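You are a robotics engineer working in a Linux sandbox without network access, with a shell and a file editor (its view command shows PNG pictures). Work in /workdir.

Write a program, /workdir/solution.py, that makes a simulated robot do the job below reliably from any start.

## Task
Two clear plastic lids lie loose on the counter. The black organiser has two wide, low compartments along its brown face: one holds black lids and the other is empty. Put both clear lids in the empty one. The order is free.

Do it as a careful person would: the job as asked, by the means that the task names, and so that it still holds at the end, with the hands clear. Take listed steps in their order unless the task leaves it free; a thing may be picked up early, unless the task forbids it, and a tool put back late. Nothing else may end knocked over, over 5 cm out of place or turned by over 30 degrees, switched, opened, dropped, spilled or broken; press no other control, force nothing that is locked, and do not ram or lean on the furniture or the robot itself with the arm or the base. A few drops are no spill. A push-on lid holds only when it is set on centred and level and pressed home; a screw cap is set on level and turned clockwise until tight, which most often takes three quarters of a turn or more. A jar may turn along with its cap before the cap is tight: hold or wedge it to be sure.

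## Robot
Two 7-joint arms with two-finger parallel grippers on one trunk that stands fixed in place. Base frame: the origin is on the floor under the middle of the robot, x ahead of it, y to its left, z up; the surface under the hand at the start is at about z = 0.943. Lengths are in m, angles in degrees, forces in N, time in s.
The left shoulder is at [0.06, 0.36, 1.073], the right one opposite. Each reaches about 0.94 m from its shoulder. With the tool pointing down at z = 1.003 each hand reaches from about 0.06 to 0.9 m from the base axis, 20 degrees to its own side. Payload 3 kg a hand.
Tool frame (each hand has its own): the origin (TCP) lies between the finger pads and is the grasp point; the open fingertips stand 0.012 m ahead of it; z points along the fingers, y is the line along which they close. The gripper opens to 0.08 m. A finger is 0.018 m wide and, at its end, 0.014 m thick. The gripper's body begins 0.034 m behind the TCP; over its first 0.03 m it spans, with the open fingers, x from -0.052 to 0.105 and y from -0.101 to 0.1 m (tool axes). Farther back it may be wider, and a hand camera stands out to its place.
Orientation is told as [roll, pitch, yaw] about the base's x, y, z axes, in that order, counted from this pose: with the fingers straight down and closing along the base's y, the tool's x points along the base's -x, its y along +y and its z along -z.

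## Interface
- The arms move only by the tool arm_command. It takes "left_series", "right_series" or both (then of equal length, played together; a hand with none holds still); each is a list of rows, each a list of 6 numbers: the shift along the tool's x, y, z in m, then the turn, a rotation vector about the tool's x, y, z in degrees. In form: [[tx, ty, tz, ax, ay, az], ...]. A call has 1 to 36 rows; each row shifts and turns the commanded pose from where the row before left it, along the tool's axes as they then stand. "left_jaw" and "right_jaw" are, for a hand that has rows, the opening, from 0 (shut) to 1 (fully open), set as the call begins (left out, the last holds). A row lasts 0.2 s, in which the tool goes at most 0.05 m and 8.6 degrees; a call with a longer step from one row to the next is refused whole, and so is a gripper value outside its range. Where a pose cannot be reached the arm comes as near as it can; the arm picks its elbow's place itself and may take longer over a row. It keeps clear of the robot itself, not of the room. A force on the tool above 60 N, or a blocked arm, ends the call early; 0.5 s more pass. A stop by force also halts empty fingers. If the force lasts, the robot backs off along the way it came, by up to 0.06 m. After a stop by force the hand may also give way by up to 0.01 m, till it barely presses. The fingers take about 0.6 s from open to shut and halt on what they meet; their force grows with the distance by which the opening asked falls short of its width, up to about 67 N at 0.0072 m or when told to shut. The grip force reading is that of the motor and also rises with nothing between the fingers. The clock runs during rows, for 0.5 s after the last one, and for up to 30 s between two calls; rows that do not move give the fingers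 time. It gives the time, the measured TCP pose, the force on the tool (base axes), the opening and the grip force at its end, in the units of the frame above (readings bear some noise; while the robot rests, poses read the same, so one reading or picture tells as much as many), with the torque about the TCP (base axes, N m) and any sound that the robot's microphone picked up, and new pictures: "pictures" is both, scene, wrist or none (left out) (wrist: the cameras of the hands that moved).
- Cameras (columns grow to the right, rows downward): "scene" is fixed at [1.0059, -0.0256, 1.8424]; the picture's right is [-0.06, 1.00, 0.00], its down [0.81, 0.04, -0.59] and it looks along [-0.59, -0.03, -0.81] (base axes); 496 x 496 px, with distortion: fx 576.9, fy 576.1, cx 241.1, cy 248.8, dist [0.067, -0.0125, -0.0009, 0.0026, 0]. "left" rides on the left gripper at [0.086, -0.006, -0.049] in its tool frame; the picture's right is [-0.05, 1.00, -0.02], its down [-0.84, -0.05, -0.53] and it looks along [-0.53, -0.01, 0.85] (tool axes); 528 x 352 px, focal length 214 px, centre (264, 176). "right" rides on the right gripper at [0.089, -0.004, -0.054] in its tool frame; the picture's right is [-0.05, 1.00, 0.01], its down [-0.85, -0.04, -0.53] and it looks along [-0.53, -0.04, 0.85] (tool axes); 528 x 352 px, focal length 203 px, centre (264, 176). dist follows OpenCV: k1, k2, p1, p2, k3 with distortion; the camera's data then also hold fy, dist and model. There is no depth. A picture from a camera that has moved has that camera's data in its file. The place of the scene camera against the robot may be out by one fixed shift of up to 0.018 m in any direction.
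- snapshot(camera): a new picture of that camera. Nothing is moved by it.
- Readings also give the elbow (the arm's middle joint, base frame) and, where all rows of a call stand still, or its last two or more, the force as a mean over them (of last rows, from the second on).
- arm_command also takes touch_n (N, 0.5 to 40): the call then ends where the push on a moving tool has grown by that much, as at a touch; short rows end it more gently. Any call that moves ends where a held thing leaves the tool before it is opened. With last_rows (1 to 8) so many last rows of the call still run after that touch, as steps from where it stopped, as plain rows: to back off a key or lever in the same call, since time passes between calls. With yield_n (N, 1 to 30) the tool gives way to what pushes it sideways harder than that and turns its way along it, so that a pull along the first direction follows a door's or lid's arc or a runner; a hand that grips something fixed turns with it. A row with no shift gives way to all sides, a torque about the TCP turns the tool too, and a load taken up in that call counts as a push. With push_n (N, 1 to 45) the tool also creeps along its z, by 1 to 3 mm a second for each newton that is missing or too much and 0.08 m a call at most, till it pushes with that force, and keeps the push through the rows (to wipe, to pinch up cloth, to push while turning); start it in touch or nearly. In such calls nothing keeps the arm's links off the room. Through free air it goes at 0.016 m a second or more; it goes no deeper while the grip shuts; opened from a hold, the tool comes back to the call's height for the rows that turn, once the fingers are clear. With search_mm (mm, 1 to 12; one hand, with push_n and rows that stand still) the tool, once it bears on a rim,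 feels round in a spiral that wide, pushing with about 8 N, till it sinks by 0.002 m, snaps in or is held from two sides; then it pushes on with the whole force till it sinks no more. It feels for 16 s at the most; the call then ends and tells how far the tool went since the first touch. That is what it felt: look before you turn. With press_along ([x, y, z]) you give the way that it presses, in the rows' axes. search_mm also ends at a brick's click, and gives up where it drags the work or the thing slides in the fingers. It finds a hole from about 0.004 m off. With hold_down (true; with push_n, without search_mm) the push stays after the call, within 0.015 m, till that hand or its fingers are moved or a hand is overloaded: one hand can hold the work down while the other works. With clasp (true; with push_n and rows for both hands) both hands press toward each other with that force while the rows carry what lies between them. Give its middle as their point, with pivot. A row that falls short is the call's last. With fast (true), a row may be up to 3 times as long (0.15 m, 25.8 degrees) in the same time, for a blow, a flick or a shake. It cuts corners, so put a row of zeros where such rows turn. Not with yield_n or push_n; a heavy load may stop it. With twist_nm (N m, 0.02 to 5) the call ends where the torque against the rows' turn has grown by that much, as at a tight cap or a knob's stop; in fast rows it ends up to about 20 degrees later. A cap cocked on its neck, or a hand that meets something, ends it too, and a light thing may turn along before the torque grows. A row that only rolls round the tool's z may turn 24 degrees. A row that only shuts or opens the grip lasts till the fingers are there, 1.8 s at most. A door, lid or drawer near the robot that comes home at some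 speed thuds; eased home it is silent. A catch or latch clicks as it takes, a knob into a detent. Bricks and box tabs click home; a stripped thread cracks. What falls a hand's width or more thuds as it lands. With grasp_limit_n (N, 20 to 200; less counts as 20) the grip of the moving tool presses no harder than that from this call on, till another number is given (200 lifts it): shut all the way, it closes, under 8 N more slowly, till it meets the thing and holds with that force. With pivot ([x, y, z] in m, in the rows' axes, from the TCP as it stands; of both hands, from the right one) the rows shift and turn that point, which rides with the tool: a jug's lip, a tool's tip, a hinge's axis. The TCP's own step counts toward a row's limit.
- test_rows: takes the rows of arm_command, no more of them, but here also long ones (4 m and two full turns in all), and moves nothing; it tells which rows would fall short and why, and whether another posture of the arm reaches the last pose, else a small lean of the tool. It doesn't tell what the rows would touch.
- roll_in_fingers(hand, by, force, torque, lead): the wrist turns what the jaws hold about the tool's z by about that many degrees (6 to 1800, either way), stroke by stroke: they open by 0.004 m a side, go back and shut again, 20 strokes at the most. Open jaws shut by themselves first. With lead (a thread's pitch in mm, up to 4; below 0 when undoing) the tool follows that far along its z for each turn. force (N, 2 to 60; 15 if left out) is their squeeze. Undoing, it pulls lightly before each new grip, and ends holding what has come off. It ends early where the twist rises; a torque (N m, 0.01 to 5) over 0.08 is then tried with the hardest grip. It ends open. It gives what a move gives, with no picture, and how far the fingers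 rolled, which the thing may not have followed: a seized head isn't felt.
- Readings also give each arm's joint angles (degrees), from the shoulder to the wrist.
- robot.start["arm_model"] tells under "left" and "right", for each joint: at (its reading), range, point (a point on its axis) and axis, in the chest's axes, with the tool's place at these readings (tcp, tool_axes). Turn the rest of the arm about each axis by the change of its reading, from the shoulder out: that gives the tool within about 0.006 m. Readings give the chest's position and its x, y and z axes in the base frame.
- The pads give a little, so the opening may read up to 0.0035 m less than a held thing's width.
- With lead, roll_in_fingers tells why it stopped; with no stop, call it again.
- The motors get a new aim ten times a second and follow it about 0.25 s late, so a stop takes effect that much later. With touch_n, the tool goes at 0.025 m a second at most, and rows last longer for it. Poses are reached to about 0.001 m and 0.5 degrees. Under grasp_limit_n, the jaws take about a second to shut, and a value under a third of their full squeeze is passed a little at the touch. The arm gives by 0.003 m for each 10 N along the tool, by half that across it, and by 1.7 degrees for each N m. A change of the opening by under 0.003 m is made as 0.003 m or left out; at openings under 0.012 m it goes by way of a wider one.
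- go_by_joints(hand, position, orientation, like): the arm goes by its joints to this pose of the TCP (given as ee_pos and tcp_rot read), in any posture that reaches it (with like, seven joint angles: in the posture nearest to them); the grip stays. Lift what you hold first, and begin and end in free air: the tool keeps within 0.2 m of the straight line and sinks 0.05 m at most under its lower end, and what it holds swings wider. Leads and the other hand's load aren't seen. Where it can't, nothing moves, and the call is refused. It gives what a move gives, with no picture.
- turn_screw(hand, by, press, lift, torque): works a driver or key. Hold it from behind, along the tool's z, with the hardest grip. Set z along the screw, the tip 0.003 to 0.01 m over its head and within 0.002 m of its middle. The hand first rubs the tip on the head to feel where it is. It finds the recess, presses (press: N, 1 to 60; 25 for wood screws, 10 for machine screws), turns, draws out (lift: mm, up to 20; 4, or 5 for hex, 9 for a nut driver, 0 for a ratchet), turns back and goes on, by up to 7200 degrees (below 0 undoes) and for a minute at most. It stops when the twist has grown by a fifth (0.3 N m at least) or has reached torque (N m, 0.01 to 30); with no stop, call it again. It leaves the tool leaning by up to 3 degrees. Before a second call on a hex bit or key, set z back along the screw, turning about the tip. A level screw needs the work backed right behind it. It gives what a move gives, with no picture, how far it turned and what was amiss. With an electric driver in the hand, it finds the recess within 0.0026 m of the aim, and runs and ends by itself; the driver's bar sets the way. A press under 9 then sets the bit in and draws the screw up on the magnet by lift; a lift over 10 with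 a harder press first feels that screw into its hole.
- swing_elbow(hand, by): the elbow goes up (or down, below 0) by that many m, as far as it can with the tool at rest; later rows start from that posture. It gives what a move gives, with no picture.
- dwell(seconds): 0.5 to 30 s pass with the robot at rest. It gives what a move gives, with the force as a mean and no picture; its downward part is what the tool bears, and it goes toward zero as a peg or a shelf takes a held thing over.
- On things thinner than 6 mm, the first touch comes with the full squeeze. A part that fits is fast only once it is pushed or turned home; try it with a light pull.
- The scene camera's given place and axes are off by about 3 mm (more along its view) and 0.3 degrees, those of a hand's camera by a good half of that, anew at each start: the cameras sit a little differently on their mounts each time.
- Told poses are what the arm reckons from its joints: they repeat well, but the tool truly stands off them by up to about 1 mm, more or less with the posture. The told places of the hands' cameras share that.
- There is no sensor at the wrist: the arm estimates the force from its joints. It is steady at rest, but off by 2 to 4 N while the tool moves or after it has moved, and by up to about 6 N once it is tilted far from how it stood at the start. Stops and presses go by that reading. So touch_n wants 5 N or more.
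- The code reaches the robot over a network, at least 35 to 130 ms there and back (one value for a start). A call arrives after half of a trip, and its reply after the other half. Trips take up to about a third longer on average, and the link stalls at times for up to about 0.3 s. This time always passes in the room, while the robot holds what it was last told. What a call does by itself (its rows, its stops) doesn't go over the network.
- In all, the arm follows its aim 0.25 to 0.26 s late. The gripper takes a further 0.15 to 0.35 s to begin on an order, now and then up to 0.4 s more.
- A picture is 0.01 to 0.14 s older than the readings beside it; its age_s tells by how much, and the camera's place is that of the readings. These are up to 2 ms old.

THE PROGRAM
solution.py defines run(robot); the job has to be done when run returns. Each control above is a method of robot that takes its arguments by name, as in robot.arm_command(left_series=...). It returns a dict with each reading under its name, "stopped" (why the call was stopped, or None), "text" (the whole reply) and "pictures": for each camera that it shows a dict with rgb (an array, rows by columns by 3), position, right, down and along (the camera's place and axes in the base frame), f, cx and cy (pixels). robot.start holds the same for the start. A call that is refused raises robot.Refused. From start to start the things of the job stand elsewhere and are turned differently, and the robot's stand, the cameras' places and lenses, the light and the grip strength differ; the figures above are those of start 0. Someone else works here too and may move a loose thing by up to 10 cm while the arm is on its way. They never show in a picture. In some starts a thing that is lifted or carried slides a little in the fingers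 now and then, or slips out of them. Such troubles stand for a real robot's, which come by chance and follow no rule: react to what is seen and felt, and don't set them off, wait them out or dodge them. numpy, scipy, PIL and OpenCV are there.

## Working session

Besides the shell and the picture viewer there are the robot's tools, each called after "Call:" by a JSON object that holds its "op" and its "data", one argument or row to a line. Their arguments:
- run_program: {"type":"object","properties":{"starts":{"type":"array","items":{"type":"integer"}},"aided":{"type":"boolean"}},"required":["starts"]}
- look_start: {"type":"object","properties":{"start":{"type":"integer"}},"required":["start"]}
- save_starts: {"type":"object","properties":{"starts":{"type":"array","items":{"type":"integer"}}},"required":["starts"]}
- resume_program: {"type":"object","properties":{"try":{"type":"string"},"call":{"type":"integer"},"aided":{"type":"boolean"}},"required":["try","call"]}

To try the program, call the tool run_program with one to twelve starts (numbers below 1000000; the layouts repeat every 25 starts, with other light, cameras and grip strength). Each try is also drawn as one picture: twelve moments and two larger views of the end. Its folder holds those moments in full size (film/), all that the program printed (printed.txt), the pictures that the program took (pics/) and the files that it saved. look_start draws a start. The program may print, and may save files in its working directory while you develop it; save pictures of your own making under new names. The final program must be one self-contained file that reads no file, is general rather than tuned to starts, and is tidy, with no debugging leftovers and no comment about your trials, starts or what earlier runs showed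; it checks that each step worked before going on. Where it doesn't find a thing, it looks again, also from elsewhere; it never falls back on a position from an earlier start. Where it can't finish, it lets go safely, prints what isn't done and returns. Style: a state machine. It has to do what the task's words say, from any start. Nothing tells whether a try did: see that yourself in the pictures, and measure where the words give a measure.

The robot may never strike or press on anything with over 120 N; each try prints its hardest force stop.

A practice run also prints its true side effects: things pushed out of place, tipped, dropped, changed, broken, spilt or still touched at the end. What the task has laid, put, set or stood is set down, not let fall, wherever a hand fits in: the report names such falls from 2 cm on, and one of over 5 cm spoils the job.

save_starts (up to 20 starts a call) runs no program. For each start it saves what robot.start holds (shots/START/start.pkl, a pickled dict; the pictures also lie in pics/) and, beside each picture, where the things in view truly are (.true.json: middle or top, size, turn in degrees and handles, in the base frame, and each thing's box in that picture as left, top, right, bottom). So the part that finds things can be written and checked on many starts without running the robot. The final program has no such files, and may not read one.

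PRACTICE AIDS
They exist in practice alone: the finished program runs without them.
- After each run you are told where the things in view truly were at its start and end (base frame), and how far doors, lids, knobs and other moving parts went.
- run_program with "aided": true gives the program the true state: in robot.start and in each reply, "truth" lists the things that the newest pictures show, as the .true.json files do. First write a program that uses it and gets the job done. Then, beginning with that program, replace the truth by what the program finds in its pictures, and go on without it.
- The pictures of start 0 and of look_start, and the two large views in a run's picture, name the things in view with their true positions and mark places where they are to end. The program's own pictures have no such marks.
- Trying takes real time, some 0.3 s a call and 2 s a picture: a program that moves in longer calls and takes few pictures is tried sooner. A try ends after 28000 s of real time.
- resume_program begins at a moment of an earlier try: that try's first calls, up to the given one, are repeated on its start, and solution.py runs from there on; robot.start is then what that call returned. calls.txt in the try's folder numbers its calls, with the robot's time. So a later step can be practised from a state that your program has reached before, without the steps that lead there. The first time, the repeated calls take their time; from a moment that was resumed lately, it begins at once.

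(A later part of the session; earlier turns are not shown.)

Call:
{"op": "run_program", "data": {
  "starts": [612,613,614,615,616,617,618,619,620,621,622,623]
}}

```text
start 612: the program ran to its end; ended at 322 s after 109 calls; force stops 0; side effects: none; picture: runs/079_start612/film.png
truly, at the start (base frame, m): clear lid middle [0.63, -0.21, 0.955], turned 34.0 degrees; organiser front left bay top [0.848, -0.062, 0.95], turned -82.0 degrees; clear lid middle [0.701, -0.053, 0.955], turned 170.0 degrees
truly, at the end (base frame, m): clear lid middle [0.841, -0.063, 0.959], turned 39.0 degrees; organiser front left bay top [0.848, -0.062, 0.95], turned -82.0 degrees; clear lid middle [0.834, -0.066, 0.967], turned 178.0 degrees; clear plastic cup middle [0.569, -0.676, 0.998], turned 10.0 degrees; clear plastic cup middle [0.653, -0.574, 0.998], turned -139.0 degrees; paper cup middle [0.685, 0.483, 0.992], turned -44.0 degrees
truly, parts that move: top counter chest drawer slides from 0 (shut) to 475 (open) mm: 0 at the start, 0 to 0 on the way, 0 at the end; second counter chest drawer slides from 0 (shut) to 475 (open) mm: 0 at the start, 0 to 0 on the way, 0 at the end
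Done: both clear lids lie in the compartment that was empty.

start 613: the program ran to its end; ended at 244 s after 84 calls; force stops 0; side effects: none; picture: runs/079_start613/film.png
truly, at the start (base frame, m): clear lid middle [0.335, -0.129, 0.944], turned -88.0 degrees; organiser front left bay top [0.642, 0.024, 0.938], turned -94.0 degrees; clear lid middle [0.327, 0.135, 0.944], turned -100.0 degrees; black lid middle [0.621, -0.119, 1.027], turned -116.0 degrees; black lid middle [0.621, -0.118, 1.019], turned 98.0 degrees; black lid middle [0.621, -0.118, 1.011], turned -4.0 degrees; paper cup middle [0.758, -0.126, 1.105], turned -12.0 degrees; black lid middle [0.621, -0.118, 1.003], turned 143.0 degrees; black lid middle [0.621, -0.118, 0.995], turned -26.0 degrees; black lid middle [0.621, -0.117, 0.987], turned 8.0 degrees; black lid middle [0.621, -0.117, 0.979], turned 86.0 degrees; black lid middle [0.621, -0.117, 0.971], turned -83.0 degrees; black lid middle [0.621, -0.117, 0.963], turned -139.0 degrees; black lid middle [0.621, -0.117, 0.955], turned -15.0 degrees; paper cup middle [0.765, -0.021, 1.105], turned 169.0 degrees; black lid middle [0.621, -0.117, 0.947], turned -116.0 degrees
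truly, at the end (base frame, m): clear lid middle [0.641, 0.018, 0.948], turned -132.0 degrees; organiser front left bay top [0.642, 0.024, 0.938], turned -94.0 degrees; clear lid middle [0.62, 0.028, 0.958], turned -105.0 degrees; clear plastic cup middle [0.452, -0.588, 0.987], turned 5.0 degrees; clear plastic cup middle [0.551, -0.503, 0.987], turned -62.0 degrees; lid middle [0.623, -0.765, 1.144], turned -88.0 degrees; clear plastic cup middle [0.616, -0.644, 0.987], turned -59.0 degrees
truly, parts that move: top counter chest drawer slides from 0 (shut) to 475 (open) mm: 0 at the start, 0 to 0 on the way, 0 at the end; second counter chest drawer slides from 0 (shut) to 475 (open) mm: 0 at the start, 0 to 0 on the way, 0 at the end
Done: both clear lids lie in the compartment that was empty.

start 614: the program ran to its end; ended at 278 s after 98 calls; force stops 0; side effects: none; picture: runs/079_start614/film.png
truly, at the start (base frame, m): clear lid middle [0.624, -0.011, 0.952], turned -5.0 degrees; organiser front left bay top [0.834, -0.079, 0.947], turned -81.0 degrees; clear lid middle [0.694, 0.205, 0.952], turned -102.0 degrees; black lid middle [0.844, -0.223, 1.035], turned -104.0 degrees; black lid middle [0.844, -0.223, 1.027], turned 110.0 degrees; black lid middle [0.844, -0.222, 1.019], turned 9.0 degrees; black lid middle [0.844, -0.222, 1.011], turned 155.0 degrees; black lid middle [0.844, -0.222, 1.003], turned -14.0 degrees; black lid middle [0.844, -0.222, 0.995], turned 20.0 degrees; black lid middle [0.844, -0.221, 0.987], turned 99.0 degrees
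truly, at the end (base frame, m): clear lid middle [0.852, -0.072, 0.956], turned 13.0 degrees; organiser front left bay top [0.834, -0.079, 0.947], turned -81.0 degrees; clear lid middle [0.817, -0.078, 0.967], turned -93.0 degrees; clear plastic cup middle [0.581, -0.55, 0.995], turned -58.0 degrees; clear plastic cup middle [0.46, -0.676, 0.995], turned -64.0 degrees
truly, parts that move: top counter chest drawer slides from 0 (shut) to 475 (open) mm: 0 at the start, 0 to 0 on the way, 0 at the end; second counter chest drawer slides from 0 (shut) to 475 (open) mm: 0 at the start, 0 to 0 on the way, 0 at the end
Done: both clear lids lie in the compartment that was empty.

start 615: the program ran to its end; ended at 271 s after 90 calls; force stops 0; side effects: none; picture: runs/079_start615/film.png
truly, at the start (base frame, m): clear lid middle [0.671, 0.001, 0.95], turned 10.0 degrees; organiser front left bay top [0.862, 0.163, 0.944], turned -78.0 degrees; clear lid middle [0.565, 0.226, 0.95], turned -59.0 degrees
truly, at the end (base frame, m): clear lid middle [0.876, 0.169, 0.954], turned 29.0 degrees; organiser front left bay top [0.862, 0.163, 0.944], turned -78.0 degrees; clear lid middle [0.843, 0.158, 0.965], turned -52.0 degrees; clear plastic cup middle [0.532, -0.617, 0.993], turned -10.0 degrees; clear plastic cup middle [0.605, -0.491, 0.993], turned -41.0 degrees; paper cup middle [0.652, 0.511, 0.986], turned -42.0 degrees
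truly, parts that move: top counter chest drawer slides from 0 (shut) to 475 (open) mm: 0 at the start, 0 to 0 on the way, 0 at the end; second counter chest drawer slides from 0 (shut) to 475 (open) mm: 0 at the start, 0 to 0 on the way, 0 at the end
Done: both clear lids lie in the compartment that was empty.

start 616: the program ran to its end; ended at 323 s after 114 calls; force stops 0; side effects: none; picture: runs/079_start616/film.png
truly, at the start (base frame, m): clear lid middle [0.611, -0.368, 0.946], turned 57.0 degrees; organiser front left bay top [0.839, -0.117, 0.94], turned -105.0 degrees; clear lid middle [0.632, 0.113, 0.946], turned 119.0 degrees; clear plastic cup middle [0.605, -0.534, 0.989], turned -49.0 degrees
truly, at the end (base frame, m): clear lid middle [0.821, -0.109, 0.96], turned 42.0 degrees; organiser front left bay top [0.839, -0.117, 0.94], turned -105.0 degrees; clear lid middle [0.836, -0.111, 0.95], turned 104.0 degrees; clear plastic cup middle [0.605, -0.534, 0.989], turned -49.0 degrees; clear plastic cup middle [0.477, -0.695, 0.989], turned -56.0 degrees; paper cup middle [0.622, 0.624, 0.982], turned -20.0 degrees; paper cup middle [0.697, 0.486, 0.982], turned -141.0 degrees
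truly, parts that move: top counter chest drawer slides from 0 (shut) to 475 (open) mm: 0 at the start, 0 to 0 on the way, 0 at the end; second counter chest drawer slides from 0 (shut) to 475 (open) mm: 0 at the start, 0 to 0 on the way, 0 at the end
Done: both clear lids lie in the compartment that was empty.

start 617: the program ran to its end; ended at 312 s after 110 calls; force stops 0; side effects: none; picture: runs/079_start617/film.png
truly, at the start (base frame, m): clear lid middle [0.646, -0.269, 0.941], turned -46.0 degrees; organiser front left bay top [0.881, -0.02, 0.935], turned -72.0 degrees; clear lid middle [0.69, 0.159, 0.941], turned 134.0 degrees
truly, at the end (base frame, m): clear lid middle [0.882, -0.014, 0.945], turned -16.0 degrees; organiser front left bay top [0.881, -0.02, 0.935], turned -72.0 degrees; clear lid middle [0.862, -0.023, 0.956], turned 155.0 degrees; clear plastic cup middle [0.531, -0.633, 0.984], turned -37.0 degrees; clear plastic cup middle [0.662, -0.443, 0.984], turned -146.0 degrees
truly, parts that move: top counter chest drawer slides from 0 (shut) to 475 (open) mm: 0 at the start, 0 to 0 on the way, 0 at the end; second counter chest drawer slides from 0 (shut) to 475 (open) mm: 0 at the start, 0 to 0 on the way, 0 at the end
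Done: both clear lids lie in the compartment that was empty.

start 618: the program ran to its end; ended at 321 s after 111 calls; force stops 0; side effects: none; picture: runs/079_start618/film.png
truly, at the start (base frame, m): clear lid middle [0.629, -0.226, 0.954], turned -59.0 degrees; organiser front left bay top [0.94, -0.054, 0.948], turned -110.0 degrees; clear lid middle [0.778, -0.036, 0.954], turned 53.0 degrees
truly, at the end (base frame, m): clear lid middle [0.923, -0.043, 0.958], turned -75.0 degrees; organiser front left bay top [0.94, -0.054, 0.948], turned -110.0 degrees; clear lid middle [0.922, -0.043, 0.963], turned 34.0 degrees; clear plastic cup middle [0.6, -0.589, 0.997], turned -75.0 degrees; clear plastic cup middle [0.472, -0.718, 0.997], turned 2.0 degrees
truly, parts that move: top counter chest drawer slides from 0 (shut) to 475 (open) mm: 0 at the start, 0 to 0 on the way, 0 at the end; second counter chest drawer slides from 0 (shut) to 475 (open) mm: 0 at the start, 0 to 0 on the way, 0 at the end
Done: both clear lids lie in the compartment that was empty.

start 619: the program ran to its end; ended at 303 s after 102 calls; force stops 0; side effects: none; picture: runs/079_start619/film.png
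truly, at the start (base frame, m): clear lid middle [0.585, 0.003, 0.958], turned 63.0 degrees; organiser front left bay top [0.809, 0.213, 0.953], turned -105.0 degrees; clear lid middle [0.558, 0.292, 0.958], turned -46.0 degrees; paper cup middle [0.557, 0.588, 0.995], turned -97.0 degrees
truly, at the end (base frame, m): clear lid middle [0.812, 0.218, 0.962], turned 68.0 degrees; organiser front left bay top [0.809, 0.213, 0.953], turned -105.0 degrees; clear lid middle [0.788, 0.22, 0.973], turned -72.0 degrees; clear plastic cup middle [0.482, -0.609, 1.002], turned 6.0 degrees; paper cup middle [0.557, 0.588, 0.995], turned -97.0 degrees; clear plastic cup middle [0.631, -0.475, 1.002], turned -125.0 degrees; clear plastic cup middle [0.602, -0.587, 1.002], turned -107.0 degrees
truly, parts that move: top counter chest drawer slides from 0 (shut) to 475 (open) mm: 0 at the start, 0 to 0 on the way, 0 at the end; second counter chest drawer slides from 0 (shut) to 475 (open) mm: 0 at the start, 0 to 0 on the way, 0 at the end
Done: both clear lids lie in the compartment that was empty.

start 620: the program ran to its end; ended at 273 s after 105 calls; force stops 0; side effects: none; picture: runs/079_start620/film.png
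truly, at the start (base frame, m): clear lid middle [0.509, 0.029, 0.943], turned -144.0 degrees; organiser front left bay top [0.644, 0.085, 0.938], turned -79.0 degrees; clear lid middle [0.343, 0.186, 0.943], turned -75.0 degrees; black lid middle [0.659, -0.058, 1.026], turned -102.0 degrees; black lid middle [0.659, -0.058, 1.018], turned 112.0 degrees; black lid middle [0.659, -0.057, 1.01], turned 11.0 degrees; black lid middle [0.659, -0.057, 1.002], turned 157.0 degrees; black lid middle [0.659, -0.057, 0.994], turned -12.0 degrees; paper cup middle [0.795, -0.031, 1.105], turned 3.0 degrees; black lid middle [0.659, -0.057, 0.986], turned 22.0 degrees; black lid middle [0.659, -0.057, 0.978], turned 101.0 degrees; paper cup middle [0.775, 0.073, 1.105], turned -176.0 degrees; black lid middle [0.659, -0.056, 0.97], turned -68.0 degrees; black lid middle [0.659, -0.056, 0.963], turned -124.0 degrees
truly, at the end (base frame, m): clear lid middle [0.624, 0.086, 0.956], turned -135.0 degrees; organiser front left bay top [0.644, 0.085, 0.938], turned -79.0 degrees; clear lid middle [0.635, 0.086, 0.947], turned -55.0 degrees; clear plastic cup middle [0.55, -0.577, 0.986], turned -27.0 degrees; clear plastic cup middle [0.639, -0.438, 0.986], turned -91.0 degrees
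truly, parts that move: top counter chest drawer slides from 0 (shut) to 475 (open) mm: 0 at the start, 0 to 0 on the way, 0 at the end; second counter chest drawer slides from 0 (shut) to 475 (open) mm: 0 at the start, 0 to 0 on the way, 0 at the end
slide: stopped in row 8 (left hand): the force on the tool changed by as much as was asked; the commanded pose now lies on the row's line, as far along as the tool got
Done: both clear lids lie in the compartment that was empty.

start 621: the program ran to its end; ended at 300 s after 104 calls; force stops 0; side effects: none; picture: runs/079_start621/film.png
truly, at the start (base frame, m): clear lid middle [0.666, -0.193, 0.946], turned -157.0 degrees; organiser front left bay top [0.818, -0.089, 0.94], turned -69.0 degrees; clear lid middle [0.622, -0.032, 0.946], turned -78.0 degrees
truly, at the end (base frame, m): clear lid middle [0.802, -0.094, 0.957], turned -150.0 degrees; organiser front left bay top [0.818, -0.089, 0.94], turned -69.0 degrees; clear lid middle [0.808, -0.09, 0.95], turned -59.0 degrees; paper cup middle [0.561, 0.55, 0.983], turned -43.0 degrees; clear plastic cup middle [0.595, -0.493, 0.989], turned -71.0 degrees; clear plastic cup middle [0.536, -0.649, 0.989], turned -15.0 degrees; paper cup middle [0.584, 0.667, 0.983], turned -15.0 degrees
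truly, parts that move: top counter chest drawer slides from 0 (shut) to 475 (open) mm: 0 at the start, 0 to 0 on the way, 0 at the end; second counter chest drawer slides from 0 (shut) to 475 (open) mm: 0 at the start, 0 to 0 on the way, 0 at the end
Done: both clear lids lie in the compartment that was empty.

start 622: the program ran to its end; ended at 281 s after 103 calls; force stops 0; side effects: none; picture: runs/079_start622/film.png
truly, at the start (base frame, m): clear lid middle [0.521, -0.154, 0.949], turned 150.0 degrees; organiser front left bay top [0.776, 0.131, 0.944], turned -88.0 degrees; clear lid middle [0.489, 0.246, 0.949], turned -6.0 degrees; clear plastic cup middle [0.632, -0.405, 0.993], turned -103.0 degrees; black lid middle [0.769, -0.013, 1.033], turned -111.0 degrees
truly, at the end (base frame, m): clear lid middle [0.802, 0.134, 0.953], turned 158.0 degrees; organiser front left bay top [0.776, 0.131, 0.944], turned -88.0 degrees; clear lid middle [0.766, 0.134, 0.965], turned -10.0 degrees; clear plastic cup middle [0.494, -0.565, 0.993], turned 35.0 degrees; clear plastic cup middle [0.632, -0.405, 0.993], turned -103.0 degrees; lid middle [0.708, -0.681, 1.15], turned -83.0 degrees
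truly, parts that move: second counter chest drawer slides from 0 (shut) to 475 (open) mm: 0 at the start, 0 to 0 on the way, 0 at the end; top counter chest drawer slides from 0 (shut) to 475 (open) mm: 0 at the start, 0 to 0 on the way, 0 at the end
Done: both clear lids lie in the compartment that was empty.

start 623: the program ran to its end; ended at 289 s after 97 calls; force stops 0; side effects: none; picture: runs/079_start623/film.png
truly, at the start (base frame, m): clear lid middle [0.591, -0.273, 0.944], turned 43.0 degrees; organiser front left bay top [0.854, -0.076, 0.938], turned -108.0 degrees; clear lid middle [0.611, 0.088, 0.944], turned 154.0 degrees
truly, at the end (base frame, m): clear lid middle [0.835, -0.066, 0.958], turned 40.0 degrees; clear lid middle [0.854, -0.072, 0.948], turned 130.0 degrees; clear plastic cup middle [0.41, -0.591, 0.987], turned -69.0 degrees; clear plastic cup middle [0.578, -0.577, 0.987], turned -104.0 degrees; clear plastic cup middle [0.531, -0.703, 0.987], turned -73.0 degrees; lid middle [0.6, -0.807, 1.144], turned -77.0 degrees
truly, parts that move: second counter chest drawer slides from 0 (shut) to 475 (open) mm: 0 at the start, 0 to 0 on the way, 0 at the end; top counter chest drawer slides from 0 (shut) to 475 (open) mm: 0 at the start, 0 to 0 on the way, 0 at the end
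Done: both clear lids lie in the compartment that was empty.
```

Call:
{"op": "run_program", "data": {
  "starts": [624]
}}

```text
start 624: the program ran to its end; ended at 330 s after 110 calls; force stops 0; side effects: none; picture: runs/080_start624/film.png
truly, at the start (base frame, m): clear lid middle [0.763, 0.194, 0.951], turned 124.0 degrees; organiser front left bay top [0.935, 0.151, 0.945], turned -99.0 degrees; clear lid middle [0.663, 0.339, 0.951], turned 86.0 degrees; paper cup middle [0.695, 0.612, 0.987], turned -97.0 degrees
truly, at the end (base frame, m): clear lid middle [0.916, 0.156, 0.966], turned 110.0 degrees; organiser front left bay top [0.935, 0.151, 0.945], turned -99.0 degrees; clear lid middle [0.932, 0.143, 0.955], turned -50.0 degrees; clear plastic cup middle [0.549, -0.489, 0.994], turned -25.0 degrees; clear plastic cup middle [0.663, -0.448, 0.994], turned -35.0 degrees
truly, parts that move: top counter chest drawer slides from 0 (shut) to 475 (open) mm: 0 at the start, 0 to 0 on the way, 0 at the end; second counter chest drawer slides from 0 (shut) to 475 (open) mm: 0 at the start, 0 to 0 on the way, 0 at the end
Done: both clear lids lie in the compartment that was empty.
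```

```bash
cd /workdir && cmp main.py solution.py && cmp solution.py runs/080_start624/solution.py && echo final-same && python3 - <<'E'
import glob,cv2,numpy as np
ims=[]
for d in sorted(glob.glob('runs/0[78]?_start6[012]?')):
    f=sorted(glob.glob(d+'/pics/*.png'))[-1]
    im=cv2.rotate(cv2.imread(f),cv2.ROTATE_90_CLOCKWISE if 'left' in f else cv2.ROTATE_90_COUNTERCLOCKWISE)
    x=120 if 'left' in f else 30
    im=np.ascontiguousarray(im[140:320,x:x+220])
    ims.append(cv2.putText(im,d[-3:],(4,18),0,0.6,(0,0,255),2))
print(len(ims))
cv2.imwrite('end25.jpg',np.vstack([np.hstack(ims[i:i+5]) for i in range(0,25,5)]),[1,88])
E
```

```text
final-same
25
```

View /workdir/end25.jpg

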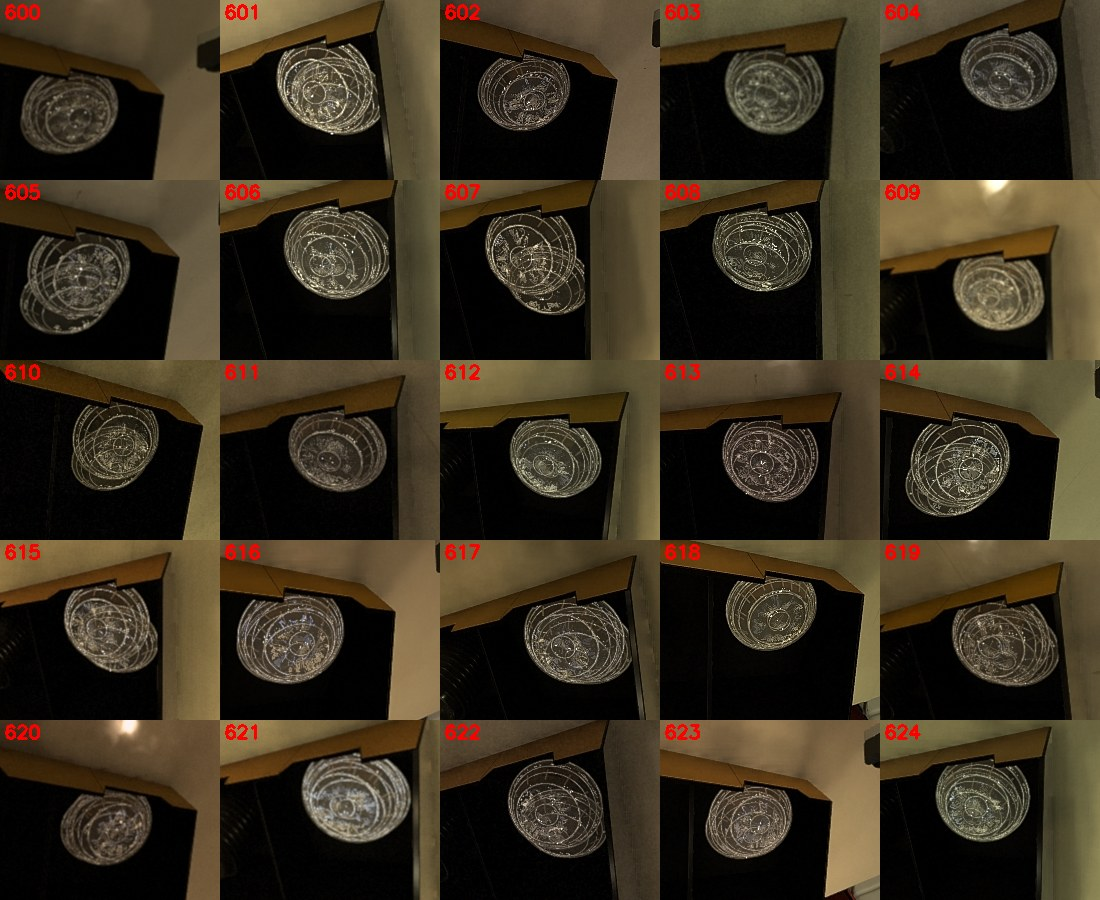

